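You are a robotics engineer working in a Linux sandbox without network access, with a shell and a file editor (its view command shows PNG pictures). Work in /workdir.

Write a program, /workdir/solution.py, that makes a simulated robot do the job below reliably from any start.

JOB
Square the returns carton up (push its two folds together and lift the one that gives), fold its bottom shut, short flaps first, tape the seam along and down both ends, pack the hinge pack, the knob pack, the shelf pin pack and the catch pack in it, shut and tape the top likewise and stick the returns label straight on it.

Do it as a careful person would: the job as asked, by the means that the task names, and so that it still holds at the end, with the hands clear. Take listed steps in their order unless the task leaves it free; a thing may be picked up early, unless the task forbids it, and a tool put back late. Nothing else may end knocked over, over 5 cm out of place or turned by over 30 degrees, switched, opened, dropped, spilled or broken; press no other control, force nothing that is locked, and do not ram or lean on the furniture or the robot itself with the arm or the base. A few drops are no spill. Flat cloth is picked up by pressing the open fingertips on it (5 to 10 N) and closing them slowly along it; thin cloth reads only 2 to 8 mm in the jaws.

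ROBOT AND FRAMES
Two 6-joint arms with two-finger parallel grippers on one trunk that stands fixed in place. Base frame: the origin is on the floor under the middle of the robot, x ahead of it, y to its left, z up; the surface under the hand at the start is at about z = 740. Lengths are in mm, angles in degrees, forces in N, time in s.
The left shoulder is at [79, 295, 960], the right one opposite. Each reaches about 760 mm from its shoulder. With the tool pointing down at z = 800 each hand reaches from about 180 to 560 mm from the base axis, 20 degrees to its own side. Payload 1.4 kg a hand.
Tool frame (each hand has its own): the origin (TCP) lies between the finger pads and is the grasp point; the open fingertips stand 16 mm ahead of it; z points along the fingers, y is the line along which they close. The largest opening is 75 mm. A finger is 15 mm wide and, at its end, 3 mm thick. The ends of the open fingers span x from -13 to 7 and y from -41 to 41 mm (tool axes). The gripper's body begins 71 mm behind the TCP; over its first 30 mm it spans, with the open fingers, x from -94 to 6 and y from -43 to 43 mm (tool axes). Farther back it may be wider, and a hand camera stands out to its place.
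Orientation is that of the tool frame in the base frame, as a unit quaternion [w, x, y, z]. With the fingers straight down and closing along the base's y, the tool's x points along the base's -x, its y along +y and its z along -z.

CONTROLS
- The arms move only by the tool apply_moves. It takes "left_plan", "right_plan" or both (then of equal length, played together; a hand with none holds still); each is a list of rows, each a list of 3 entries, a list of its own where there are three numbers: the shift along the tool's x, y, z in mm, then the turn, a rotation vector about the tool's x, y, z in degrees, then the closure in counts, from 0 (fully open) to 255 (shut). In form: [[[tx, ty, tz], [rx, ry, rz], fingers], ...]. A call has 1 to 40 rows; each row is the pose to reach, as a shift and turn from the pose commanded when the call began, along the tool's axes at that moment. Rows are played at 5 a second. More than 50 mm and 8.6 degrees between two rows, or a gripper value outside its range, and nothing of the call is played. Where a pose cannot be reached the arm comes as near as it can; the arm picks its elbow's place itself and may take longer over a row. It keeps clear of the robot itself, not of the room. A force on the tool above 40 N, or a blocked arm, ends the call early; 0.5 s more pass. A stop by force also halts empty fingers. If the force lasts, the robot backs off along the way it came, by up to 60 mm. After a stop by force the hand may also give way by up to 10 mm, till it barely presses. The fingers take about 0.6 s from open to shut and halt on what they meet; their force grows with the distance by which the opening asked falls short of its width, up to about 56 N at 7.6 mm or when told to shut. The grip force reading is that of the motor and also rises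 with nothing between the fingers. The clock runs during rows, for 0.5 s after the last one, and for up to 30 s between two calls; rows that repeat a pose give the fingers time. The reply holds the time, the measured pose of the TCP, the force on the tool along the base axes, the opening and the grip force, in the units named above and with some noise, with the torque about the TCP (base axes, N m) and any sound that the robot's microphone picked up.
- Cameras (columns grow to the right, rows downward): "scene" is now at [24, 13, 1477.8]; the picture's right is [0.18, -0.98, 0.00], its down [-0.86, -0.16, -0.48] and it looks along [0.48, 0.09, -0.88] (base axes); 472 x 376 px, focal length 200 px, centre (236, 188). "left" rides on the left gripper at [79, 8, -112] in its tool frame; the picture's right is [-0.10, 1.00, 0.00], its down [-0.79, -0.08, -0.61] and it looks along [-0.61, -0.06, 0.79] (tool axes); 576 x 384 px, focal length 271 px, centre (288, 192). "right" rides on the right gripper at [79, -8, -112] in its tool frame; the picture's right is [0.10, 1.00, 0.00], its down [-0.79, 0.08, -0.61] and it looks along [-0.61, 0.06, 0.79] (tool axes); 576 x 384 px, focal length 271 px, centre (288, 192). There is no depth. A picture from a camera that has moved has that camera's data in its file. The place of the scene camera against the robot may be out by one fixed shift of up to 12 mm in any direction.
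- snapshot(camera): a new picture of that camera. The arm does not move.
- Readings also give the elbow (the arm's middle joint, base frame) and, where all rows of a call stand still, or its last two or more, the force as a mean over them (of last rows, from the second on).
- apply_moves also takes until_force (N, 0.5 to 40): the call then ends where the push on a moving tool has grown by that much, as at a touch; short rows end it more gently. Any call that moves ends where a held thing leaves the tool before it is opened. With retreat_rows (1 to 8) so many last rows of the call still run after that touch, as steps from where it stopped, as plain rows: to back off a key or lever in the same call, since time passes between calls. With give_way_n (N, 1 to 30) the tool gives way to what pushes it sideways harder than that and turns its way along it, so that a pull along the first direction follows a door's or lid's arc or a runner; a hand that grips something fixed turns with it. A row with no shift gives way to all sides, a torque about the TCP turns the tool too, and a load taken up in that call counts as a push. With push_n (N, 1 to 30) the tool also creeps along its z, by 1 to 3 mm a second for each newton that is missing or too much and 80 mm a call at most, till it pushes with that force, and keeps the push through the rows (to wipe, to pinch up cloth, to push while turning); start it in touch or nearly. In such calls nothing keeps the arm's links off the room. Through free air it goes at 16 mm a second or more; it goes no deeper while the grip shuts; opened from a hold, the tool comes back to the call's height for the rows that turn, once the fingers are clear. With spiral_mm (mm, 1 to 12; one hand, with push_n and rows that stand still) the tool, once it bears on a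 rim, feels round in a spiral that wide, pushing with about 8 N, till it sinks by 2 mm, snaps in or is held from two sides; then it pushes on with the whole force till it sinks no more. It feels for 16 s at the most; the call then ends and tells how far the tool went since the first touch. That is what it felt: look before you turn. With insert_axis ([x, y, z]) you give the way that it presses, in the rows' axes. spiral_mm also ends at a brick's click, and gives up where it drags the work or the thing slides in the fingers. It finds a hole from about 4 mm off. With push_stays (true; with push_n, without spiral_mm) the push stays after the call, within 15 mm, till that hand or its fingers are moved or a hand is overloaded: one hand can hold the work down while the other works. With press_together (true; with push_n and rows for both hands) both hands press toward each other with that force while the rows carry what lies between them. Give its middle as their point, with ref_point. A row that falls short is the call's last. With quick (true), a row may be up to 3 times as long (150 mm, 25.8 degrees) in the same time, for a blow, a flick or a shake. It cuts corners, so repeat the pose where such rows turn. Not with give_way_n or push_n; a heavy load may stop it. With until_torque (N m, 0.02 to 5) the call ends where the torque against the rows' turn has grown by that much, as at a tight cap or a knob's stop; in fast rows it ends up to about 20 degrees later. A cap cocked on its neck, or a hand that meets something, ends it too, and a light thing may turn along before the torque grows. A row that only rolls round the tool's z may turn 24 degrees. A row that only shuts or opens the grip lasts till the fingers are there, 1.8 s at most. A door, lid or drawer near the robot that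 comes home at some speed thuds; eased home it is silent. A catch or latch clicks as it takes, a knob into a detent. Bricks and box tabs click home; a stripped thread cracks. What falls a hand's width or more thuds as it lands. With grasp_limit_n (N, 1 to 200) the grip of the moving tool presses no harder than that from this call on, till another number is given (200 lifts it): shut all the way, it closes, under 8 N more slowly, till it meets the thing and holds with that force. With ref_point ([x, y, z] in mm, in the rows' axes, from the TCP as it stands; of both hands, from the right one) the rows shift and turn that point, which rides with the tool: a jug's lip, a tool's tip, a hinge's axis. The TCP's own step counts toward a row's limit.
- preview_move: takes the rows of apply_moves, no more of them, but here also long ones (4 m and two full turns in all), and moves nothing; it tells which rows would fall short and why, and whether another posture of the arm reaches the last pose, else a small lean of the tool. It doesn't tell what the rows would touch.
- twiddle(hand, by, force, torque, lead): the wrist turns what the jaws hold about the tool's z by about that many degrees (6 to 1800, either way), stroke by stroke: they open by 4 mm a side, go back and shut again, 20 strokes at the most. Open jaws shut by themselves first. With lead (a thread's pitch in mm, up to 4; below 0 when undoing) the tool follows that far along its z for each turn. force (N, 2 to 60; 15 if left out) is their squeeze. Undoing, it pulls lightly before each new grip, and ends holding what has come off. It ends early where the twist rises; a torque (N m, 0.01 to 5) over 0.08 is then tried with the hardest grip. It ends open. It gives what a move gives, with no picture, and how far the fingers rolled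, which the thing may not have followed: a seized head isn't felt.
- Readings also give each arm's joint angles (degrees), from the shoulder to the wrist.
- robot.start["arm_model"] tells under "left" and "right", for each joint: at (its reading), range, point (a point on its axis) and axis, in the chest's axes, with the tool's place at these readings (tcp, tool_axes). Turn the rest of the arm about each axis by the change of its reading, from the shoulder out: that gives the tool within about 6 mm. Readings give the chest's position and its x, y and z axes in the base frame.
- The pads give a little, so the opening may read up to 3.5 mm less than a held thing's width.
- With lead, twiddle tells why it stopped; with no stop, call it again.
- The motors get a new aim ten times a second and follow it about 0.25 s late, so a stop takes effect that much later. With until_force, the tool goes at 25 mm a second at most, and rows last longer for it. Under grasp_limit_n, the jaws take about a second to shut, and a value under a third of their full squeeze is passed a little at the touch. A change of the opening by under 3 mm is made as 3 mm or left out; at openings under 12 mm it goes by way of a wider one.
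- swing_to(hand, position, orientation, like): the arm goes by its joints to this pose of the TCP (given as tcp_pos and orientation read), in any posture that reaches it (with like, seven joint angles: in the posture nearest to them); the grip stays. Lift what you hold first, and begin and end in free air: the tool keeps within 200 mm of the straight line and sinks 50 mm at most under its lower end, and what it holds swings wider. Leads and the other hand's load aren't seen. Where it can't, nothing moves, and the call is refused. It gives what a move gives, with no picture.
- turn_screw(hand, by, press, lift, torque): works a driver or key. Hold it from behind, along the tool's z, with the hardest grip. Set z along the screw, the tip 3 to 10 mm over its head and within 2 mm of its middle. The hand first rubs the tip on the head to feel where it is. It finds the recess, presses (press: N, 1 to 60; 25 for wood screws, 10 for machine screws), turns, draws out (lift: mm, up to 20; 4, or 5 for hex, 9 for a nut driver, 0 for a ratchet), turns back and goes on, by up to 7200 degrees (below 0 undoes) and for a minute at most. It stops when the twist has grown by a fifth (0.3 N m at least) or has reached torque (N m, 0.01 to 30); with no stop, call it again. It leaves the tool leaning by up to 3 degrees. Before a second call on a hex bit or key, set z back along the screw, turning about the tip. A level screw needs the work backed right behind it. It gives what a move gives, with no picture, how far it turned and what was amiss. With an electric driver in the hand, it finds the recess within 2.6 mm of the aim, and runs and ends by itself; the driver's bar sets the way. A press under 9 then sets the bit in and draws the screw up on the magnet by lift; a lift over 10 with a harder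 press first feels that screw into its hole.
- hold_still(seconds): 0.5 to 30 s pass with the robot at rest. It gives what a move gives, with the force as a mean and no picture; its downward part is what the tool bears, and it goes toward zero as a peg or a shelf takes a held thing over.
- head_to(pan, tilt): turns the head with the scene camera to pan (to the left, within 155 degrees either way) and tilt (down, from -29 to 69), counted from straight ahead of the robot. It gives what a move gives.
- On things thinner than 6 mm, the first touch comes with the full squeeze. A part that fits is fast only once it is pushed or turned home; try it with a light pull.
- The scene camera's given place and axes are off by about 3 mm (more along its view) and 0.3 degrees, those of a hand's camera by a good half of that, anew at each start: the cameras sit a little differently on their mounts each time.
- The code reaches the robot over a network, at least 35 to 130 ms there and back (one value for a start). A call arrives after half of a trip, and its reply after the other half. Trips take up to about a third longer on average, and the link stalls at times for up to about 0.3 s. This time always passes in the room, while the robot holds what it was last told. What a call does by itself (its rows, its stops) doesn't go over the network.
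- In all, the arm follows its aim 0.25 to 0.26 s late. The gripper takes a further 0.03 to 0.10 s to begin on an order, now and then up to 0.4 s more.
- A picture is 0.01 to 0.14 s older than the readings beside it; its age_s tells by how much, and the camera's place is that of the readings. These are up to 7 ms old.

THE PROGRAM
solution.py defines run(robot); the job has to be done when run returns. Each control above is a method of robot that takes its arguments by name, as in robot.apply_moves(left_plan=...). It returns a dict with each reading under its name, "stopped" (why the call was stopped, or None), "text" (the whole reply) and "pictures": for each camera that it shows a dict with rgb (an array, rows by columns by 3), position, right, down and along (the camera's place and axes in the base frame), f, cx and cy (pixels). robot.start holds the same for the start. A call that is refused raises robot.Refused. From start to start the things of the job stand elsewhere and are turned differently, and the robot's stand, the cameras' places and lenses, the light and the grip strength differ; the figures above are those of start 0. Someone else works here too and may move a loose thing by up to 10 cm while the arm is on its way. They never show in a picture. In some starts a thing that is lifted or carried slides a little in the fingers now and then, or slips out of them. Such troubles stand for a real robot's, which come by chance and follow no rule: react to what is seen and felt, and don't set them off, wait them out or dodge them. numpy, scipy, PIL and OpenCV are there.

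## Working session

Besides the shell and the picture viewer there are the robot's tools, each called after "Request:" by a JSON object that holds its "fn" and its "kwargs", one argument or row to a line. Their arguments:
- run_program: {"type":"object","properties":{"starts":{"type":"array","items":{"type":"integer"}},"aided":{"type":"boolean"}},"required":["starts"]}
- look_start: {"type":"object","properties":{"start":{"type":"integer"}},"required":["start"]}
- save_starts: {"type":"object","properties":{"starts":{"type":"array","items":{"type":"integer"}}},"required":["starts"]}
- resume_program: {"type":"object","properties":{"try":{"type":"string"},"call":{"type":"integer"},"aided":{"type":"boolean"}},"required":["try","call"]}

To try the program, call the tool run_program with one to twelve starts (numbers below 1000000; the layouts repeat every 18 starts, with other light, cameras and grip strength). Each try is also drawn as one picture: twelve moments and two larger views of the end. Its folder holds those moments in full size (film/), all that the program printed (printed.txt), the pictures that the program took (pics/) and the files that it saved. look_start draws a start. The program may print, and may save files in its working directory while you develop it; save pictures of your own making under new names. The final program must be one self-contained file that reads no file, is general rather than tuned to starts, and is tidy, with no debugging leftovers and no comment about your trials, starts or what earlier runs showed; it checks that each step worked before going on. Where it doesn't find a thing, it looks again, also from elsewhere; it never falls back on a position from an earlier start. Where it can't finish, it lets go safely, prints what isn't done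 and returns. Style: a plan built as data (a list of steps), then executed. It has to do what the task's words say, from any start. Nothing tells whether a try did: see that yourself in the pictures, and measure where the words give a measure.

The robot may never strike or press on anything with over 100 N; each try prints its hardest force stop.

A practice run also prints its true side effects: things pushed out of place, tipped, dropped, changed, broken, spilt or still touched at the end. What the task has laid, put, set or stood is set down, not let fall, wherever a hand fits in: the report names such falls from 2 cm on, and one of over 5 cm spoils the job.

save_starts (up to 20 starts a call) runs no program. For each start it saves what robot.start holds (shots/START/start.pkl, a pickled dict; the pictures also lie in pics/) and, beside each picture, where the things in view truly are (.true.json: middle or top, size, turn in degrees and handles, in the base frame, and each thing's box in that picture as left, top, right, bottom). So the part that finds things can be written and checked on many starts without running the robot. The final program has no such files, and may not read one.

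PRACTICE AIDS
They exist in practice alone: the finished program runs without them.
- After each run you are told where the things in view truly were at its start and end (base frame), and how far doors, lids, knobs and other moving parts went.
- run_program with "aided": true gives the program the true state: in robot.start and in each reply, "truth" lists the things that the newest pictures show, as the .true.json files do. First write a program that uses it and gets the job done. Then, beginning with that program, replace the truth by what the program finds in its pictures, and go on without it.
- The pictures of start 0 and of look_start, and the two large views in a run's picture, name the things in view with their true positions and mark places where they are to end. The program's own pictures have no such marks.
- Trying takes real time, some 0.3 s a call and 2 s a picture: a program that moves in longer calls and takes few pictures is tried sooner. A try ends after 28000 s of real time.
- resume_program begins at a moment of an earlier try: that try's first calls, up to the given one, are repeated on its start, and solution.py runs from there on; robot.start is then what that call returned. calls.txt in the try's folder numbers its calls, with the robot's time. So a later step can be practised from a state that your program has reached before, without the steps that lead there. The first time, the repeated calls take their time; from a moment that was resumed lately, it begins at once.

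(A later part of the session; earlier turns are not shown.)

```bash
cd /workdir; sed -n 1,420p src/i_steps.py
```

```text
from h_look import *


# ---------------------------------------------------------------- the steps of the job

def leaning(toward, deg, side):
    """The tool points down, its tip leaning toward a direction; the fingers close along side."""
    return axes(-Z * cosd(deg) + unit(toward) * sind(deg), side)


RAMP, RAMP_POINT = unit((1, 0, 1)), vec(-31, 0, -6)
TIP_CORNERS = np.array([(x, y, 16.0) for x in (-8, 7) for y in (-3, 3)])


def touching(spot, normal, R):
    """Tool poses that put the shut fingertips on a spot of a face."""
    depth = -(((TIP_CORNERS - TIP) @ np.swapaxes(R, -1, -2)) @ normal).min(axis=-1)
    return placed(TIP, spot + depth[..., None] * normal, R)


def slant(R, normal):
    """The angle between the fingers and the way into a face."""
    return np.degrees(np.arccos(np.clip(-R[..., 2] @ normal, -1, 1)))


FINGER_EDGES = np.vstack([line((a, y * 3, 16), (b, y * 14, -20), 13) for a, b in ((-8, -45), (7, 9)) for y in (1, -1)])


def press(flap, angle, reach=58.0):
    """Poses, their costs and the force with which shut fingers push on a flap's face, or hook over its edge."""
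    points = (FINGER_EDGES - TIP) @ np.swapaxes(flap.R.T @ ATTITUDES, -1, -2)
    over = points[..., 0] < Carton.FLAP - reach
    depth = -np.where(over, points[..., 2], 0).min(axis=1)
    good = (depth < 28) & (slant(ATTITUDES, flap.R[:, 2]) < 115)
    R, depth = ATTITUDES[good], depth[good]
    poses = placed(TIP, flap @ (vec(reach, 0, 2) + depth[:, None] * Z), R)
    force = -flap.R[:, 2] * np.interp(angle, (0, 40), (100, 320)) / reach
    return poses, slant(R, flap.R[:, 2]) ** 2 / 400, force


def wedge(flap, angle):
    """The same for the slanted backs of the fingers bearing down on its edge, which pins the carton to the table."""
    inward = flap.R[:, 0] * sind(angle) - flap.R[:, 2] * cosd(angle)
    ramp, best = ATTITUDES @ RAMP, min(22, 72 - angle)
    slope = atan2d(ramp[:, 2], ramp @ inward)
    good = (np.abs(slope - best) < 10) & (ramp @ inward > 0.6)
    R, ramp, slope = ATTITUDES[good], ramp[good], slope[good, None]
    normal = Z * cosd(slope) - inward * sind(slope)
    edge = flap @ (X * Carton.FLAP) + Z * Carton.FLAP * (1 - cosd(min(angle, 0)))
    lift = 9 * np.abs((R[..., 1] * normal).sum(-1, keepdims=True)) + 1
    cost = (slope[:, 0] - best) ** 2 / 20 + 20 * (ramp @ flap.R[:, 1]) ** 2 + 20 * R[:, 2, 1] ** 2
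    return placed(RAMP_POINT, edge + normal * lift, R), cost, inward * 1.6 - Z * 3.5


def rest_angle(folded):
    """Where a flap springs back to."""
    return 0.65 * (folded - 15)


def hover(pose):
    """The shift to where the tool waits over a pose, clear of the trunk."""
    return Z * 60 + X * np.maximum(0, 240 - pose.p[..., :1])


def grasp(poses, cost, blocks, thing):
    """The stage of taking or leaving a thing from above."""
    wide_trunk, up = Block(TRUNK[0].pose, 2 * TRUNK[0].half + 26), hover(poses[:])
    return Stage(poses, cost, blocks + [wide_trunk], thing.width + 16, shifts=[Z * 24, Z * 12 + up / 2, up], leeway=5)


HEEL = vec(7, 3, 16)


def fold_stop(off=0, up=0, force=0, down=0):
    """The left fingers as a stop for the flat carton's fold that stays down, in the frame of the table under it."""
    pose = placed(HEEL, (-195 - off, -27, up), rot(X, 27) @ leaning(X, 35, -X))
    return Way(pose, 0, X * force - Z * down, HEEL * (1, -1, 1))


def fold_lift(angle, off=0, up=0, force=0, down=0):
    """The right fingers as they push the other fold and lift it through the angle."""
    edge, spot = vec(-1, 7.5, 16), vec(30 + off + 160 * cosd(angle), -25, 3.5 + up + 160 * sind(angle))
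    push = -force * vec(cosd(0.42 * angle), 0, sind(0.42 * angle)) - Z * down
    return Way(placed(edge, spot, leaning(-X, np.interp(angle, (20, 88), (35, 15)), -X)), 9, push, edge)


def gun_grip(facing, lean):
    """The tool's pose on the gun's handle, with the camera toward the roll or away from it."""
    return Pose(vec(-68, -18.5, -2) + np.multiply.outer(facing, 16 * X), rot(Y, -lean) @ rot(Z, 180 * facing) @ DOWN)


WORK_GRIP = gun_grip(1, 5)


def at_roller(s, z, tilt):
    """The gun's pose on the carton that has the roller at s along the seam and at height z, the handle tilted ahead."""
    return placed(Gun.ROLLER, (s, 0, z), rot(Y, -tilt) @ np.column_stack([-Z, X, -Y]))


# Where each pack goes (along and across the seam), the end it is held by, the tool's lean on it, and its tilt.
SLOTS = {"hinge pack": (56, 40, -1, 12, 24), "knob pack": (-34, 43, 1, -7, 24),
         "shelf pin pack": (57, -23, -1, 13, 0), "catch pack": (-28, -23, 1, -4, -2)}


WORK_SPACE = box((420, -200, 800), (300, 500, 300))
FLAT = box((0, 0, 12), (384, 268, 0)).balls(20)


class Job(Eyes):
    def __init__(self, robot):
        super().__init__(robot)
        self.homes = {}

    def crowding(self, balls, *without):
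        """The cost of each set of balls for coming close to the things on the table."""
        return strain(90, clearance(balls, self.blocks(self.table, *without)) - 4)

    def overhang(self, points):
        """The cost of each point for lying near the table's edge."""
        top = self.table.looks()[0]
        return strain(90, (top.half - np.abs(top.pose.inv() @ points))[..., :2].min(axis=-1))

    def both_to(self, poses, gap=0):
        if clearance(self.left.outline(poses[self.left], gap), [], self.right.outline()) < 30:
            self.aside(self.right)
        self.travel(self.left, poses[self.left], gap, rest=0)
        self.travel(self.right, poses[self.right], gap)

    # ------------------------------------------------------------ picking and placing

    def pick(self, hand, thing, pose):
        """Takes the thing up with the tool in the pose. Returns how far it has slipped."""
        gap = min(75, thing.width + 28)
        poses = pose + np.outer((0, 0.5, 1), hover(pose))
        if Stage(poses, 0, self.blocks(thing, self.table), gap).clearance(hand, hand.arm.inverse(poses[:])[0]).min() < 12:
            gap = thing.width + 16
        self.travel(hand, pose + hover(pose), gap)
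        pose, = self.confirm(thing, pose)
        self.go(hand, pose + hover(pose), pose + Z * 24, pose, step=11, rest=2)
        self.go(hand, Way(gap=0), rest=3, grasp_limit_n=thing.squeeze)
        if abs(hand.gap + 2 - thing.width) > 6:
            raise Failure(f"the {hand.name} hand has missed the {thing.name}")
        thing.rest = thing.pose
        self.homes.setdefault(thing.name, thing.pose)
        hand.hold(thing, thing.pose.inv() @ pose)
        self.go(hand, pose + Z * 20, pose + hover(pose), step=11, rest=2)
        return self.check_grip(hand)

    def release(self, hand, path):
        """Lowers the held thing along the path of tool poses, lets go of it, and goes back."""
        thing = hand.thing
        self.go(hand, *path[:-1], path[-1] + Z * 8, step=10, rest=1)
        hand.let_go()
        thing.pose = path[-1] @ hand.grip.inv()
        self.go(hand, path[-1], step=3, rest=2)
        self.go(hand, Way(gap=thing.width + 8 + 20 * (thing is self.gun)), rest=3, grasp_limit_n=200)
        self.go(hand, *path[-2::-1], step=14, rest=1)

    def put(self, hand, place):
        self.travel(hand, place @ hand.grip + hover(place @ hand.grip))
        self.check_grip(hand)
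        pose = place @ hand.grip
        self.release(hand, [pose + hover(pose), pose + Z * 24, pose])

    # ------------------------------------------------------------ the tape gun

    def move_gun(self, places, cost):
        """Lays the gun at the best of the places."""
        gun, best = self.gun, np.argsort(cost)[:60]
        index, facing, lean = grid(best, (0, 1), (0, 10, 20))
        index, grips = index.astype(int), gun_grip(facing, np.where(facing, 5, 25) + lean)
        stages = [grasp(poses @ grips, (cost[index] + lean / 5) / 2, self.blocks(gun), gun) for poses in (gun.pose, places[index])]
        hand, (start, end) = self.plan_grip(stages, "move the tape gun", [self.right])
        place = end @ start.inv() @ gun.pose
        self.pick(hand, gun, start)
        self.put(hand, place)
        self.look(gun)
        if max(gun.pose.distance(place)) > 15:
            raise Failure("the tape gun does not lie where it should")

    def park_gun(self):
        """Lays the gun clear of the work, and turned so that it can be taken up for taping."""
        gun = self.gun
        x, y, yaw = grid(range(280, 600, 10), range(-720, -440, 10), range(-130, 71, 10))
        places = level(x, y, gun.pose.p[2], yaw)
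        cost = self.overhang(places @ gun.balance + Z) + self.overhang(places @ gun.balance - 20 * X)
        cost += ((x - 350) ** 2 + (y + 640) ** 2) / 3000
        cost += np.maximum(0, 130 - WORK_SPACE.gaps(carried(places, gun.at(Pose()).balls(60))).min(axis=1)) ** 2 / 400
        cost = rate(self.right, [Stage(places @ WORK_GRIP, cost, self.blocks(gun), 50, shifts=[Z * 60],
                                       load=gun.at(WORK_GRIP.inv() + Z * -10).balls(60))])
        self.move_gun(places, cost)

    def return_gun(self):
        """Lays the gun back where it was, or as near as the carton lets it."""
        gun, home = self.gun, self.homes[self.gun.name]
        x, y, turn = grid(range(-24, 25, 8), range(-24, 25, 8), range(-15, 16, 5))
        places = level(home.p[0] + x, home.p[1] + y, home.p[2], home.yaw + turn)
        balls = carried(places, gun.at(Pose()).balls() + (0, 0, 0, 6))
        if self.crowding(balls, gun).min() > 15:
            self.push_away()
        self.move_gun(places, self.crowding(balls, gun) + (x ** 2 + y ** 2) / 100 + turn ** 2 / 50)

    def push_away(self):
        """Slides the finished carton to the left."""
        x, y, yaw = grid(range(360, 451, 10), range(-160, -79, 10), (-94, -90, -86))
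        places = level(x, y, self.carton.pose.p[2], yaw)
        cost = self.crowding(carried(places, box((0, 0, 0), (330, 180, 100)).balls(30)), self.carton)
        self.turn(places[(cost + (x - 410) ** 2 / 300 + (y + 100) ** 2 / 100).argmin()], air=0)

    # ------------------------------------------------------------ squaring

    def flat_place(self):
        """The frame of the table under the flat carton."""
        return level(*self.carton.sheared(88).pose.p[:2], TABLE, self.carton.pose.yaw)

    def squaring_place(self, *without, bother=8):
        """The best place to square the flat carton and to stand it up from, and its cost. Moving it costs bother."""
        now, blocks = self.flat_place(), self.blocks(self.carton, *without)
        x, y, yaw = np.column_stack([(*now.p[:2], now.yaw), grid(range(370, 461, 10), range(-270, -139, 10), range(-102, -85, 4))])
        places = level(x, y, TABLE, yaw)
        cost = (x - 415) ** 2 / 200 + (y + 200) ** 2 / 600 + (yaw + 92) ** 2 / 30 + bother * (np.arange(len(x)) > 0)
        cost += np.maximum(0, 395 - x + 2 * (yaw + 90)) ** 2 / 6
        cost += self.crowding(carried(places, FLAT), self.carton, *without) + self.overhang(places @ (-70 * Y))
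        for hand, ways in ((self.right, [fold_lift(2, 10, 10), fold_lift(2, 10, 40), fold_lift(86), fold_lift(136, 12)]),
                           (self.left, [fold_stop(14, 10), fold_stop(-12, 10), fold_stop(48, 160)])):
            cost = rate(hand, [Stage(places @ way.pose, cost / len(ways), blocks, way.gap, leeway=3) for way in ways])
        return places[cost.argmin()], cost.min()

    def make_room(self):
        """Moves packs to the left as long as they hinder the squaring."""
        packs = list(self.packs.values())
        ideal, least = self.squaring_place(*packs)
        while packs and self.squaring_place()[1] > least + 25:
            packs.sort(key=lambda pack: -norm(pack.pose.p - ideal @ (-150 * X)))
            x, y, yaw = grid(range(280, 541, 20), range(140, 381, 20), range(-90, 90, 30))
            places = level(x, y, packs[-1].pose.p[2], yaw)
            self.carry(packs.pop(), places, (x - 380) ** 2 / 2000 + (y - 220) ** 2 / 2000)

    def slide_way(self, goal):
        """The flat carton's next place on its way to the goal, clear of the other things."""
        now = self.flat_place()
        x, y, yaw = np.column_stack([(*goal.p[:2], goal.yaw), grid(range(340, 481, 20), range(-320, -99, 20), now.yaw + np.arange(-45, 46, 15))])
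        vias, cost = level(x, y, TABLE, yaw), np.zeros(len(x))
        wanted = min(12, clearance(carried(now, FLAT), self.blocks(self.table, self.carton)) - 1)
        for end in (now, goal):
            shift, turn = end.p - vias.p, wrap(end.yaw - yaw)
            cost += np.hypot(norm(shift), 2 * turn) + 10 * (norm(shift) > 1)
            for part in np.linspace(0, 1, 7)[:-1]:
                balls = carried(Pose(vias.p + part * shift, rot(Z, yaw + part * turn)), FLAT)
                cost += 30 * np.maximum(0, wanted - clearance(balls, self.blocks(self.table, self.carton)))
        cost[1:] += 1e4 * (np.hypot(norm(vias.p - now.p), 2 * wrap(yaw - now.yaw)) < 30)[1:]
        via = vias[cost.argmin()]
        return now.toward(via, min(1, 45 / (now.distance(via)[1] + 1e-6)))

    def slide(self, press=11.0):
        """Slides the flat carton under both hands' fingertips to where there is room to square it."""
        self.look(self.carton)
        for count in range(8):
            now, (goal, cost) = self.flat_place(), self.squaring_place(bother=8 + 5 * count)
            if cost >= 1e3:
                raise NoRoom("there is no room to square the carton up")
            if max(now.distance(goal)) < 1 or self.carton.lean < 75:
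                return
            end = self.slide_way(goal)
            frames = [now.toward(end, part) for part in np.linspace(0, 1, 4)]
            across = frames[1].R.T @ Y
            spot = across / np.abs(across / (150, 100, 1)).max()
            R, paths = ATTITUDES[slant(ATTITUDES, Z) < 40], {}
            for hand in self.hands:
                stages = [Stage(touching(frame @ (12 * Z - hand.arm.side * spot), Z, R), slant(R, Z) ** 2 / 300,
                                self.blocks(self.carton), shifts=[Z * 40]) for frame in frames]
                paths[hand] = self.plan(hand, stages, "slide the carton", smooth=4)
            self.both_to({hand: path[0] + Z * 40 for hand, path in paths.items()})
            self.confirm(self.carton)
            self.move({hand: [path[0] + Z * 10, Way(path[0], push=-press * Z, at=TIP)] for hand, path in paths.items()},
                      step=8, rest=2)
            self.move({hand: [Way(pose, push=press * (0.35 * unit(pose @ TIP - path[0] @ TIP) - Z), at=TIP) for pose in path[1:]]
                       for hand, path in paths.items()}, step=8, rest=2)
            for _ in range(2):
                lags = {hand: (hand.aim.pose @ TIP - hand.pose() @ TIP) * (1, 1, 0) for hand in paths}
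                self.move({hand: [Way(push=hand.aim.push + lag * min(0.4, 4 / (norm(lag) + 1e-6)), at=TIP)]
                           for hand, lag in lags.items()}, step=4, rest=1)
            self.move({hand: [Way(path[-1]), path[-1] + Z * 50] for hand, path in paths.items()}, step=12, rest=1)
            self.carton.pose = end @ now.inv() @ self.carton.pose
            self.look(self.carton)
            if max(self.flat_place().distance(end)) > 20:
                press = min(press + 4, 23)
        raise Failure("the flat carton does not slide")

    def square(self, shift=12):
        """Pushes the two folds together, lifts the one that gives, and bends it beyond square so that it stays."""
        left, right, carton = self.left, self.right, self.carton

        def play(stops, lifts, **options):
            self.move({hand: [way.within(frame) for way in ways]
                       for hand, frame, ways in ((left, place + floor, stops), (right, place, lifts)) if ways}, **options)

        if carton.lean < 25:
            return
        place, floor, start = self.flat_place(), 0, 2 if carton.lean > 83 else 90 - carton.lean
        self.travel(left, place @ fold_stop(12, 45).pose, 0, rest=0)
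        self.travel(right, place @ fold_lift(start, 10, 40).pose, 9)
        place, = self.confirm(carton, place)
        carton.guesses = [carton.sheared(lean) for lean in (88, 75, 60, 45, 30, 10)]
        play([fold_stop(9, 20)], [fold_lift(start, 10, 20)], rest=1)
        play([fold_stop(9, 5), fold_stop(9, 5, 0, 12)], [fold_lift(start, 10, 5), fold_lift(start, 10, -4)], step=5, rest=2)
        gap, side, height = place.inv() @ (left.pose() @ HEEL) - fold_stop().pose @ HEEL
        place, floor = place @ Pose(X * gap), place.R @ vec(0, side, height)
        self.watch(f"floor {gap:.1f} {side:.1f} {height:.1f}")
        play([fold_stop(0, 0, 0, 6), fold_stop(0, 0, 6, 5)], [fold_lift(start, -4, -3), fold_lift(start, 0, -3, 9)], step=4, rest=2)
        for angle, force in ((8, 14), (8, 22), (14, 18), (25, 13), (40, 9), (55, 6), (70, 5), (86, 4)):
            if angle > start + 5:
                play([fold_stop(0, 0, 0.8 * force, 3)], [fold_lift(angle, 0, 0, force)], step=6, rest=1)
                self.watch(angle)
        play([fold_stop(-shift, 1.5, 3)] * 3,
             [fold_lift(86, shift, 0, 4), fold_lift(95, shift, -1, 3, 1), fold_lift(105, shift, -2, 2, 4)], step=10, rest=1)
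        play([fold_stop(25 - shift, 5), fold_stop(60 - shift, 160), fold_stop(120 - shift, 200)], None)
        play(None, [fold_lift(angle, shift, -2, 0, 5) for angle in np.linspace(105, 136, 6)], step=8, rest=10)
        self.watch(136)
        play(None, [fold_lift(angle, shift, -1) for angle in np.linspace(136, 100, 7)]
             + [fold_lift(90, shift, 4), fold_lift(80, shift, 8), fold_lift(70, shift, 15), fold_lift(70, shift + 15, 60)],
             step=10, rest=1)
        carton.pose, carton.lean = place @ Pose((shift - 78, 0, 84), rot(X, 90)), 0
        self.look(carton)
        if carton.lean > 25:
            raise Failure("the carton has not stayed square")

    # ------------------------------------------------------------ turning and moving the carton

    def work_place(self, height, bother=15):
        """Where the standing carton can be folded and taped. Moving it there costs bother."""
        now = self.carton.pose
        x, y, yaw = np.column_stack([(*now.p[:2], now.yaw), grid(range(390, 451, 10), range(-190, -99, 10), range(-94, -69, 4))])
        places = level(x, y, TABLE + height, yaw)
        cost = (x - 430) ** 2 / 100 + (y + 122) ** 2 / 300 + (yaw + 85) ** 2 / 20
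        cost[0] += -bother if now.R[2, 2] > 0.9 and y[0] > -200 else 1e3
        cost += self.crowding(carried(places, box((0, 15, 40 - height / 2), (260, 220, 80 + height)).balls(30)), self.carton)
        stations = (165, 14, 3), (126, 65, 3), (-10, 64, 30), (-80, 63, 84), (-140, 36, 85), (-126, 4, 70), (-175, 22, 40)
        stages = [Stage(places @ at_roller(*station) @ WORK_GRIP, cost / 6, self.blocks(self.carton, self.table), 20,
                        load=self.gun.at(WORK_GRIP.inv()).balls(40), leeway=8) for station in stations]
        return places[rate(self.right, stages).argmin()]

    def stand_up(self, goal=None):
        """Takes the lying carton by the flap on top of its near end and stands it at the goal with that end up."""
        carton, key, goal = self.carton, (1, Carton.LONG, 1), goal or self.work_place(134)
        if carton.pose.R[2, 2] > 0.9:
            return
        hinge, yaw = carton.pose.inv() @ carton.flap(*key).p, carton.pose.yaw
        start, foot = carton.pose @ hinge, goal @ (0, -82, TABLE - goal.p[2])
        first, along, slew, side = grid((0, 10, 20, 30), range(-60, 61, 20), range(-80, 81, 10), (1, -1))
        path = [(placed(hinge, point, rot(Z, yaw) @ rot(X, 90 - angle)), bend) for point, angle, bend in (
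            (start + Z * 8, 2, -first), (start + Z * 50, 17, -0.7 * first), (vec(*start[:2], TABLE + 250), 45, -0.4 * first - 3))]
        path += [(goal.turned(goal.R[:, 0], tilt, foot) + Z * up, bend)
                 for tilt, up, bend in ((14, 24, -15), (13, 2, -15), (7, 0, -11), (0, 0, -6))]
        grips = placed(TIP, (Carton.FLAP - 24) * X + along[:, None] * Y, rot(Z, slew) @ axes(-X, side[:, None] * Z))
        stages = [Stage(twin.flap(*key, bend) @ grips, 0, self.blocks(carton) + twin.blocks(key), leeway=8)
                  for pose, bend in path for twin in [carton.at(pose)]]
        beside = stages[0].poses + Z * (start[2] - stages[0].poses.p[:, 2:])
        stages = [Stage(beside + carton.pose.R[:, 2] * 34, 0, self.blocks(), 54, leeway=3),
                  Stage(beside, first ** 2 / 60 + along ** 2 / 300 + slew ** 2 / 600, self.blocks(), 54, leeway=8), *stages,
                  Stage(stages[-1].poses + Z * 60, 0, self.blocks(carton) + carton.at(goal).blocks(), 40)]
        self.aside()
        hand, poses = self.plan_grip(stages, "stand the carton up")
        self.travel(hand, poses[0], 54)
        poses[1:4] = self.confirm(carton, *poses[1:4])
        carton.guesses = [carton.at(carton.pose), carton.at(goal)]
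        self.go(hand, poses[1], step=12, rest=2)
        self.go(hand, Way(gap=24), Way(poses[2], 0), step=6, rest=4)
        self.watch("pinched")
        hand.weight, hand.weight_at = 1.9, np.zeros(3)
        self.go(hand, *poses[3:6], step=14, turn=5, rest=3)
        self.watch("up")
        hand.let_go()
        for pose in poses[6:9]:
            self.go(hand, pose, step=6, turn=4, rest=2)
            self.watch("down")
        self.go(hand, Way(gap=40), rest=4)
        self.go(hand, poses[9], step=15, rest=1)
        carton.pose = goal
        carton.fold(Carton.SHORT, 0), carton.fold(Carton.LONG, 0)
        self.look(carton)
        if carton.pose.R[2, 2] < 0.9:
            raise Failure("the carton has not stood up")

    def plan_turn(self, goal, air, squeeze=12.0):
        """The carton's poses on its way to the goal, and the paths of the fingertips that hold it by its end walls.

        The left hand's two spread fingertips turn it; the right hand's shut ones are the pivot."""
        left, right, carton = self.left, self.right, self.carton
        start, axis, gap = carton.pose, vec(0, 0, -4), 50
        corners = start.inv() @ carton.balls(1000)[:, :3]
        frames = [start.toward(goal, part, axis) for part in np.linspace(0, 1, 9)]
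        frames = [start, *[frame + Z * (TABLE + air - (frame @ corners)[:, 2].min()) for frame in frames], goal]
        if max(self.crowding(carton.at(frame).balls(), carton) for frame in frames[3:]) >= 1e3:
            raise NoRoom("there is no room to turn the carton")
        scenes = [self.blocks(carton) + carton.at(frame).blocks() for frame in frames]

        def stages(sign, R, cost, gap, rigid):
            for k, (frame, blocks) in enumerate(zip(frames, scenes)):
                out, turned = sign * frame.R[:, 0], (frame.R if rigid else rot(Z, frame.yaw)) @ R
                yield Stage(touching(frame @ (axis + X * sign * 114), out, turned), cost, blocks, gap,
                            shifts=[out * 25] * (k in (0, len(frames) - 1)))

        lean = np.arange(-45, 46, 5)
        drives = [list(stages(-1, rot(X, roll) @ axes(X, Y) @ rot(Y, lean), lean ** 2 / 100 + 10 * sind(roll) ** 2, gap, True))
                  for roll in range(0, 360, 15)]
        drive = self.plan(left, min(drives, key=lambda option: choose(left, option)[1]), "turn the carton", smooth=3)
        R = rot(Z, -start.yaw) @ ATTITUDES
        R = R[slant(R, X) < 55]
        pivot = self.plan(right, list(stages(1, R, slant(R, X) ** 2 / 100, 0, False)), "turn the carton", smooth=12)
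        return frames, {hand: [Way(pose, gap, -sign * squeeze * frame.R[:, 0], TIP) for pose, frame in zip(poses, frames)]
                        for hand, poses, gap, sign in ((left, drive, gap, -1), (right, pivot, 0, 1))}

    def turn(self, goal, air=20):
        """Takes the carton to the goal between the hands, and lets go at once if it does not come along."""
        carton, (frames, paths) = self.carton, self.plan_turn(goal, air)

        def loose(index, *offs):
            return {hand: [Way(path[index].pose - unit(path[index].push) * off, at=TIP) for off in offs]
                    for hand, path in paths.items()}
```

```bash
cd /workdir; sed -n 421,833p src/i_steps.py
```

```text
        for hand, ways in loose(0, 25).items():
            self.travel(hand, ways[0].pose, paths[hand][0].gap, rest=1)
        change, = self.confirm(carton, Pose())
        paths = {hand: [way.within(change) for way in path] for hand, path in paths.items()}
        carton.guesses = [carton.at(carton.pose), carton.at(goal), carton.at(goal + X * 100)]
        self.move(loose(0, 10), rest=2)
        self.move({hand: loose(0, 0)[hand] + path[:1] for hand, path in paths.items()}, step=6, rest=2)
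        for k in range(1, len(frames)):
            self.move({hand: path[k:k + 1] for hand, path in paths.items()}, step=10, turn=5, rest=1)
            if not self.follows(carton.at(change @ frames[k])):
                break
        self.move(loose(k, 0, 25), step=12, rest=1)
        carton.pose = change @ goal
        if k < len(frames) - 1:
            self.aside()
        self.look(carton)
        if carton.pose.distance(goal)[1] > 60:
            raise Failure("the carton has not turned")

    def turn_over(self):
        """Lays the carton on its side, and stands it up again on its taped bottom."""
        carton = self.carton
        if carton.taped and carton.pose.R[2, 2] > 0.5:
            self.turn(level(410, -180, TABLE + 84, -86) @ Pose(R=rot(X, -90)))
        if carton.taped:
            carton.flip()
        self.stand_up(level(385, -230, TABLE + 55, -88))

    def shift(self, height):
        """Moves the carton to where it can be shut: by its short flaps, as long as these stand up."""
        carton, folded = self.carton, self.carton.folded(Carton.SHORT) > 15
        goal = self.work_place(height, 30 if folded else 15)
        if max(carton.pose.distance(goal)) < 6 or carton.taped:
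            return
        if folded:
            with contextlib.suppress(NoRoom):
                self.turn(goal, air=10)
            return
        frames = [carton.pose, carton.pose + Z * 14, carton.pose.toward(goal, 0.5) + Z * 14, goal + Z * 14, goal]
        bend, slew, face = grid((0, -12, -24), range(-80, 81, 10), (1, -1))
        grips = placed(TIP, (Carton.FLAP - 26) * X, rot(Z, slew) @ axes(-X, face[:, None] * Z))
        paths = {}
        for hand in self.hands:
            key = 1, Carton.SHORT, hand.arm.side
            stages = [Stage(twin.flap(*key, bend) @ grips, bend ** 2 / 200 + slew ** 2 / 2000,
                            self.blocks(carton) + twin.blocks(key), 40 * loose, shifts=[Z * 45] * loose)
                      for twin, loose in zip(map(carton.at, frames), (1, 0, 0, 0, 1))]
            paths[hand] = self.plan_grip(stages, "move the carton", [hand])[1]
        self.both_to({hand: path[0] + Z * 45 for hand, path in paths.items()}, 50)
        for path, pose in zip(paths.values(), self.confirm(carton, *[path[0] for path in paths.values()])):
            path[0] = pose
        self.move({hand: path[:1] for hand, path in paths.items()}, step=10, rest=2)
        self.move({hand: [Way(gap=0)] for hand in paths}, rest=4)
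        self.watch("pinched")
        self.move({hand: [Way(pose, push=4 * Z) for pose in path[1:4]] for hand, path in paths.items()}, step=8, rest=2)
        self.watch("lifted")
        self.move({hand: path[4:] for hand, path in paths.items()}, step=5, rest=2)
        self.move({hand: [Way(gap=30)] for hand in paths}, rest=3)
        self.move({hand: [path[4] + Z * 45] for hand, path in paths.items()}, step=12, rest=1)
        carton.pose = goal
        self.look(carton)
        if max(carton.pose.distance(goal)) > 20:
            raise Failure("the carton has not come along")

    # ------------------------------------------------------------ packing

    def pack_grips(self, pack, pose):
        """The right hand's two poses on a pack that lies so, which suit its place in the carton."""
        length, _, height = pack.size
        end, lean = SLOTS[pack.name][2:4]
        return pose @ Pose(R=rot(Z, (0, 180))) @ Pose((end * (length / 2 - 14), 0, height / 2 - 3),
                                                      rot(Z, 180) @ DOWN @ rot(Y, lean))

    def takes(self, pack, places):
        """The cost for the right hand of taking the pack from each of the places, in each of its two grips."""
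        grips = self.pack_grips(pack, places[:, None])
        stage = grasp(Pose(grips.p.reshape(-1, 3), grips[:].R.reshape(-1, 3, 3)), 0, self.blocks(pack), pack)
        return stage.poses, rate(self.right, [stage])

    def carry(self, pack, places, cost):
        """Sets the pack down at the best of the places."""
        cost = cost + self.crowding(carried(places, pack.at(Pose()).balls() + (0, 0, 0, 22)), pack) + self.overhang(places.p - 30 * X)
        end, along, lean, skew = grid((0, 180), range(-18, 19, 9), range(-40, 41, 10), range(-12, 13, 4))
        grips = Pose(along[:, None] * X + Z * (pack.size[2] / 2 - 3), rot(Z, end) @ rot(X, skew) @ DOWN @ rot(Y, -lean))
        taking = grasp(pack.pose @ grips, lean ** 2 / 400 + along ** 2 / 100 + skew ** 2 / 4, self.blocks(pack), pack)
        effort = np.min([rate(hand, [taking]) for hand in self.hands], axis=0)
        place, turn, grip = grid(np.argsort(cost)[:30], (0, 180), np.argsort(effort)[:40]).astype(int)
        stages = [grasp(poses @ grips[grip], (cost[place] + effort[grip]) / 2, self.blocks(pack), pack)
                  for poses in (pack.pose, places[place] @ Pose(R=rot(Z, turn)))]
        hand, (start, end) = self.plan_grip(stages, f"move the {pack.name}")
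        place = end @ start.inv() @ pack.pose
        self.aside(self.other(hand))
        self.pick(hand, pack, start)
        self.put(hand, place)
        self.look(pack)

    def bring(self, pack):
        """Has the pack set down where the right hand can take it."""
        x, y, yaw = grid(range(300, 461, 20), range(-80, 81, 20), range(-90, 90, 15))
        places = level(x, y, pack.pose.p[2], yaw)
        self.carry(pack, places, 4 * self.takes(pack, places)[1].reshape(-1, 2).min(axis=1) + (x - 380) ** 2 / 3000)

    def stow(self, name):
        hand, pack, carton = self.right, self.packs[name], self.carton
        if pack not in self.things:
            return
        if self.takes(pack, pack.pose[None])[1].min() > 25:
            self.bring(pack)
        self.aside(self.left)
        poses, cost = self.takes(pack, pack.pose[None])
        if max(self.pick(hand, pack, poses[cost.argmin()])) > 10:
            raise Failure(f"the {name} has slipped")
        upright = Pose((-8, 0, 175), rot(Z, 180) @ DOWN @ rot(Y, 8))
        self.travel(hand, carton.pose @ upright)
        self.check_grip(hand)
        self.confirm(carton)
        x, y, _, _, tilt = SLOTS[name]
        _, width, height = pack.size
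        low = height / 2 * cosd(tilt) + width / 2 * abs(sind(tilt))
        end = self.pack_grips(pack, Pose((x, y, low - 47), rot(X, tilt)))[0]
        slope = Z - Y * 0.7 * sind(tilt)
        path = [upright, upright.toward(end + slope * 100, 0.55), end + slope * 60, end + Z * 20, end]
        self.release(hand, [carton.pose @ pose for pose in path])
        pack.pose = carton.pose @ Pose((x, y + 0.25 * tilt, height / 2 - 47))
        if not self.glance(pack) and not self.sees_inside(pack) and self.lies_outside(pack):
            raise Failure(f"the {name} is not in the carton")
        self.things.remove(pack)

    # ------------------------------------------------------------ folding flaps

    def flap_path(self, hand, kind, side, angles, back, contact, beside=None):
        """Waypoints for the shut fingers as they fold a flap of the upper end through the angles."""
        carton, stages, forces = self.carton, [], []
        beyond = Block(carton.pose @ Pose((-hand.arm.side * (205, 250)[kind], 0, 300)), (400, 900, 400))
        for k, angle in enumerate(angles):
            twin = carton.at(carton.pose)
            twin.fold(kind, max(angle, carton.angles[1, kind, side]))
            poses, cost, force = contact(twin.flap(1, kind, side, angle), angle)
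            others = beside and self.other(hand).outline(beside[k].pose, 0)
            stages.append(Stage(poses, cost, self.blocks(carton) + twin.blocks() + [beyond] * (not beside), 0, others,
                                shifts=[Z * 35] * (angle == back)))
            forces.append(force * (k > 1))
        return [Way(pose, 0, force, TIP) for pose, force in zip(self.plan(hand, stages, "fold the flaps"), forces)]

    def stroke(self, kind, angles, back, contact, rest, least):
        """Both hands push a pair of flaps through the angles, come back to one of them, and lift off."""
        if self.carton.folded(kind) >= least:
            return
        side = (-1, 1)[kind]
        first = self.flap_path(self.left, kind, side, angles, back, contact)
        paths = {self.left: first, self.right: self.flap_path(self.right, kind, -side, angles, back, contact, first)}
        self.both_to({hand: path[0].pose for hand, path in paths.items()})
        change, = self.confirm(self.carton, Pose())
        paths = {hand: [way.within(change) for way in path] for hand, path in paths.items()}
        for k in range(1, len(angles)):
            self.move({hand: path[k:k + 1] for hand, path in paths.items()}, step=10, rest=1)
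            self.watch(angles[k])
        k = angles.index(back)
        self.move({hand: [Way(way.pose, at=TIP) for way in path[:k - 1:-1]] + [path[k].pose + Z * 35]
                   for hand, path in paths.items()}, step=10, rest=1)
        self.carton.fold(kind, rest)
        self.look_at_flaps()
        if self.carton.folded(kind) < least:
            raise Failure("a flap has not stayed folded")

    def tip_short(self):
        self.stroke(Carton.SHORT, (-20, 0, 22, 44, 66), 22, wedge, 30, 16)

    def fold_short(self, over):
        self.stroke(Carton.SHORT, (12, 33, 55, 80, 100, 118, over), 80, press, rest_angle(over), 60)

    def straddle(self, hand, kind, spots, twin, others=None):
        """The pose in which the open fingertips hold a pair of flaps down, best at the first of the spots."""
        carton = self.carton
        index, lean, slew, flip = grid(range(len(spots)), range(-70, 71, 5), (-10, -5, 0, 5, 10), (1, -1))
        R = rot(Z, slew + 90 * kind - 90) @ rot(Y, lean) @ axes(-Z, flip[:, None] * Y)
        top = np.column_stack([np.array(spots)[index.astype(int)], np.full(len(index), (51, 55)[kind])])
        poses = carton.pose @ touching(top, Z, R)
        blocks = self.blocks(carton) + twin.blocks(*[(1, k, side) for k in {0, kind} for side in (1, -1)])
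        stage = Stage(poses, index + slew ** 2 / 20 + lean ** 2 / 400, blocks, 75, others, shifts=[Z * (45, 70)[kind]])
        return self.plan(hand, [stage], "hold the flaps down")[0]

    def plan_swing(self, side, angles, hands=None, others=None):
        """A hand and its poses that pinch a long flap and turn it through the angles and back to its rest."""
        carton, key = self.carton, (1, Carton.LONG, side)
        out, along, slew, face = grid((48, 58), (-84, -60, -30, 0, 30, 60, 84), range(-110, 111, 10), (1, -1))
        grips = placed(TIP, out[:, None] * X + along[:, None] * Y, rot(Z, slew) @ axes(-X, face[:, None] * Z))
        blocks = self.blocks(carton) + carton.blocks(key)
        stages = []
        for k, angle in enumerate([*angles, rest_angle(angles[-1])]):
            poses, loose = carton.flap(*key, angle) @ grips, k in (0, len(angles))
            open_end = np.minimum((Carton.FLAP - out) / np.maximum(cosd(slew), 0.01),
                                  (108 - along * np.sign(slew)) / np.maximum(np.abs(sind(slew)), 0.01))
            stages.append(Stage(poses, (open_end - 24) ** 2 / 200, blocks, (4, 36)[loose], others if k < 3 else None,
                                shifts=[-50 * poses.R[..., 2]] * loose))
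        return self.plan_grip(stages, "fold a long flap", hands)

    def fold_long(self, side):
        """Pinches a long flap and folds it in. For the first, the other hand holds the short flaps down."""
        carton, holder, key = self.carton, self.right, (1, Carton.LONG, side)
        angles = (carton.angles[key], 22, 45, 60, 74)
        if angles[0] >= 20:
            return
        if side == 1:
            twin = carton.at(carton.pose)
            twin.angles[key] = 45
            hold = self.straddle(holder, Carton.SHORT, [(0, y) for y in (-10, 0, -20, 10, -30, 20)], twin)
            hand, poses = self.plan_swing(side, angles, [self.left], holder.outline(hold, 75))
            self.aside(hand)
            self.travel(holder, hold + Z * 45, 75)
            hold, *poses = self.confirm(carton, hold, *poses)
            self.go(holder, hold - Z * 10, step=10, rest=2)
            self.watch("held")
        else:
            hand, poses = self.plan_swing(side, angles)
            self.aside(self.other(hand))
        self.travel(hand, poses[0] @ Pose(-50 * Z), 40)
        if side != 1:
            poses = self.confirm(carton, *poses)
        self.go(hand, poses[0], step=12, rest=2)
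        self.go(hand, Way(gap=0), rest=4)
        self.watch("pinched")
        self.go(hand, *poses[1:3], step=8, turn=5, rest=2)
        self.watch(45)
        if side == 1:
            self.go(holder, hold + Z * 35, step=15)
            self.aside(holder)
        self.go(hand, *poses[3:5], step=8, turn=5, rest=2)
        self.watch(74)
        self.go(hand, poses[3], poses[5], step=10, rest=1)
        self.go(hand, Way(gap=36), rest=3)
        self.go(hand, poses[5] @ Pose(-50 * Z), step=15, rest=1)
        carton.angles[key] = rest_angle(angles[-1])
        carton.fold(Carton.SHORT, 85)
        self.look_at_flaps()
        if carton.angles[key] < 20:
            raise Failure("a long flap has not stayed folded")

    def crease_long(self):
        self.stroke(Carton.LONG, (8, 32, 52, 72, 91), 52, press, 47, 40)

    # ------------------------------------------------------------ taping

    def gun_at(self, *station):
        return self.carton.pose @ at_roller(*station[:3]) @ self.right.grip

    def roll(self, *stations):
        """Runs the roller through stations (s, z, tilt, push along the seam, push up), and sees that it gets to each."""
        hand, bias = self.right, np.zeros(3)
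        at = hand.grip.inv() @ Gun.ROLLER
        for s, z, tilt, along, up in stations:
            pose, push = self.gun_at(s, z, tilt), self.carton.pose.R @ vec(along, 0, up)
            free = np.eye(3) - np.outer(push, push) / (push @ push + 1e-9)
            for limit in (40, 22, 16):
                self.go(hand, Way(pose + free @ bias, 0, push, at), step=9, turn=4, rest=1)
                lag = free @ (pose @ at - hand.pose() @ at)
                self.watch("roll")
                if norm(lag) > limit:
                    raise Failure("the tape gun is stuck")
                bias = free @ bias + 0.7 * lag * min(1, 15 / (norm(lag) + 1e-9))
                if norm(lag) < 8:
                    break

    def swept(self, *stations):
        return np.vstack([self.right.outline(self.gun_at(*station)) for station in stations])

    def pin(self, hand, spots, others):
        """The pose in which the shut fingers bear down on one of the spots on the shut carton."""
        R = ATTITUDES[slant(ATTITUDES, Z) < 52]
        index, spot = grid(range(len(R)), range(len(spots))).astype(int)
        top = np.column_stack([spots, np.full(len(spots), 55)])
        stage = Stage(self.carton.pose @ touching(top[spot], Z, R[index]), slant(R[index], Z) ** 2 / 600,
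                      self.blocks(), 0, others, shifts=[Z * 25])
        return self.plan(hand, [stage], "hold the carton", keep=600)[0]

    def tape(self):
        """Rolls one strip up the right end, along the seam and down the left end, while the left hand holds the carton."""
        left, right, carton, gun = self.left, self.right, self.carton, self.gun
        if carton.taped:
            return
        self.aside(left)
        if max(self.pick(right, gun, gun.pose @ WORK_GRIP)) > 8:
            raise Failure("the tape gun has slipped")
        twin = carton.at(carton.pose)
        twin.fold(Carton.LONG, 90)
        hold = self.straddle(left, Carton.LONG, [(x, 0) for x in (-70, -60, -80, -50)], twin, self.swept((30, 67, 3)))
        self.travel(left, hold + Z * 70, 75)
        hold, = self.confirm(carton, hold)
        self.go(left, hold + Z * 40, Way(hold + Z * 15, push=-8 * Z, at=TIP), Way(hold, push=-18 * Z, at=TIP),
                step=8, rest=2)
        carton.fold(Carton.LONG, 90)
        self.travel(right, self.gun_at(165, 14, 3))
        self.glance(carton)
        self.check_grip(right)
        self.roll((140, 14, 3, 0, 0), (126, 14, 3, -7, 0), (126, 42, 3, -7, 0), (128, 70, 3, -1, 0), (100, 70, 3, 0, 0),
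                  (92, 66, 3, 0, -8), (40, 66, 3, 0, -9))
        self.go(left, Way(hold), hold + Z * 50, step=12)
        self.aside(left)
        self.check_grip(right, 7)
        self.roll((-10, 64, 30, 0, -9), (-50, 63, 60, 0, -8), (-80, 63, 84, 0, -8), (-104, 63, 85, 0, -8),
                  (-110, 66, 85, 0, -1), (-140, 66, 85, 0, 0), (-140, 36, 85, 0, 0))
        last = (-126, 36, 85, 7, 0), (-126, 20, 78, 7, 0), (-126, 4, 70, 7, 0)
        pin = self.pin(left, grid((-85, -55, -20, 30), (-64, 0, 64)).T, self.swept((-140, 36, 85), *last))
        self.check_grip(right, 7)
        self.travel(left, pin + Z * 25, 0)
        self.go(left, pin, Way(pin, push=-16 * Z, at=TIP), step=8, rest=1)
        self.roll(*last)
        self.go(right, self.gun_at(-130, 6, 70), step=9, rest=1)
        self.go(left, Way(pin), pin + Z * 25, step=12)
        self.aside(left)
        self.go(right, *[self.gun_at(*station) for station in ((-140, 6, 55), (-175, 22, 40), (-175, 100, 30))],
                step=15, turn=6, rest=1)
        self.put(right, gun.rest)
        self.inspect_tape()

    def inspect_tape(self):
        carton = self.carton
        carton.fold(Carton.SHORT, 90), carton.fold(Carton.LONG, 90)
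        self.aside()
        with contextlib.suppress(Moved):
            self.look(carton)
        carton.fold(Carton.SHORT, 90), carton.fold(Carton.LONG, 90)
        bare = self.bare_of_tape()
        if bare:
            raise Failure("there is no tape on the " + " and the ".join(bare))
        carton.taped = True

    # ------------------------------------------------------------ the label

    def label_place(self):
        """Where the label belongs: on the near half of the top."""
        return self.carton.pose @ Pose((0, -39, 55), rot(Z, -90)) @ Pose(-Label.mark)

    def label_holds(self, grip):
        """The left hand's poses as it lays the label, far end first, and backs off."""
        stations = ((40, 25, 0, 30), (40, 25, 0, 8), (40, 25, 0, 0), (25, 27, 0, 0), (12, 30, 0, 0), (4, 30, 0, 0),
                    (4, 30, 26, 4), (4, 30, 60, 45))
        return [self.label_place() @ Pose((0, 100 - 100 * cosd(chord) - back, 100 * sind(chord) + up), rot(X, -tilt)) @ grip
                for chord, tilt, back, up in stations]

    def label_at(self, pose):
        """Whether the scene camera sees the label lying so."""
        label = Label("label", pose)
        found, shown = likeness(self.picture("scene"), label.looks()[0].balls(8)[:, :3], label.colour)
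        return found.sum() > 0.4 * shown.sum() > 0

    def take_label(self):
        hand, offered = self.left, Feeder.LABEL.pose @ Pose(-Label.mark)
        if hand.thing or self.label_at(self.label_place()):
            return
        if not self.label_at(self.feeder.pose @ offered):
            self.look(self.feeder)
        tilt, slew, face = grid((15, 20, 25, 30), range(-60, 61, 10), (1, -1))
        grips, back = placed(TIP, (0, 0, 0), rot(Z, slew) @ axes(Y, face[:, None] * Z)), -self.feeder.pose.R[:, 1]
        start = self.feeder.pose @ offered @ Pose(R=rot(X, -tilt)) @ grips
        stages = [Stage(start, tilt / 10 + slew ** 2 / 200, self.blocks(self.feeder), 30, shifts=[back * 40, Z * 80])]
        stages += [Stage(poses, 0, self.blocks(self.carton)) for poses in self.label_holds(grips)]
        _, (start, laying, *_) = self.plan_grip(stages, "take the label", [hand])
        self.travel(hand, start + back * 40, 30)
        start, = self.confirm(self.feeder, start)
        self.go(hand, start, step=8, rest=2)
        grip, now = self.label_holds(Pose())[0].inv() @ laying, hand.pose()
        miss = self.feeder.pose.R.T @ (now @ TIP - start @ TIP) * (1, 1, 0)
        grip = grip.turned(Z, rotvec(now.R @ start.R.T)[2], grip @ TIP) + miss
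        self.go(hand, Way(gap=0), rest=4)
        self.go(hand, start + Z * 10 + back * 5, start + Z * 35 + back * 20, start + Z * 80 + back * 30, step=7, rest=1)
        hand.hold(Label("label", Pose()), grip)
        self.travel(hand, self.label_holds(grip)[0], without=[self.carton])
        if self.label_at(self.feeder.pose @ offered):
            hand.let_go()
            raise Failure("the label has stayed on the feeder")

    def stick_label(self):
        """Lays the label down, holds it with the right fingertips while the left ones slip out, and presses it on."""
        left, right, carton = self.left, self.right, self.carton
        if not left.thing:
            return
        holds, miss = self.label_holds(left.grip), np.zeros(3)
        self.travel(left, holds[0], without=[carton])
        holds = self.confirm(carton, *holds)
        for pose in holds[1:2] + holds[1:6]:
            self.go(left, pose - miss, step=5, rest=2)
            self.watch(f"miss {left.pose().p - pose.p}")
            miss += 0.7 * (left.pose() @ TIP - pose @ TIP) * (1, 1, 0)
        left.let_go()
        pin = self.pin(right, [(12, -39)], left.outline())
        self.travel(right, pin + Z * 25, 0)
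        self.go(right, pin, Way(pin, push=-14 * Z, at=TIP), step=8, rest=1)
        self.go(left, Way(gap=12), rest=3)
        self.go(left, holds[6] - miss, step=4, rest=2)
        self.go(left, holds[7], step=10)
        self.aside(left)
        self.go(right, Way(pin), pin + Z * 14, step=10)
        for along in (26, -12, -50):
            spot = pin + carton.pose.R[:, 0] * along
            self.go(right, spot + Z * 14, spot, Way(spot, push=-12 * Z, at=TIP), step=8, rest=2)
            self.go(right, Way(spot), spot + Z * 14, step=10)
        self.go(right, spot + Z * 40)

    def inspect_label(self):
        self.aside()
        self.look(self.carton)
        label = Label("label", self.label_place())
        label.turn = 30
        found, share = hunt(label, [self.picture("scene")], [], label.pose @ label.mark, 40)
        place = self.label_place().inv() @ found.pose
        self.watch(f"label {share:.2f} {place @ label.mark - label.mark} {place.yaw:.1f}")
        if share < label.sure or abs(place.yaw) > 10:
            raise Failure("the label is not seen to lie straight on the carton")

    def watch(self, tag):
        pass
```

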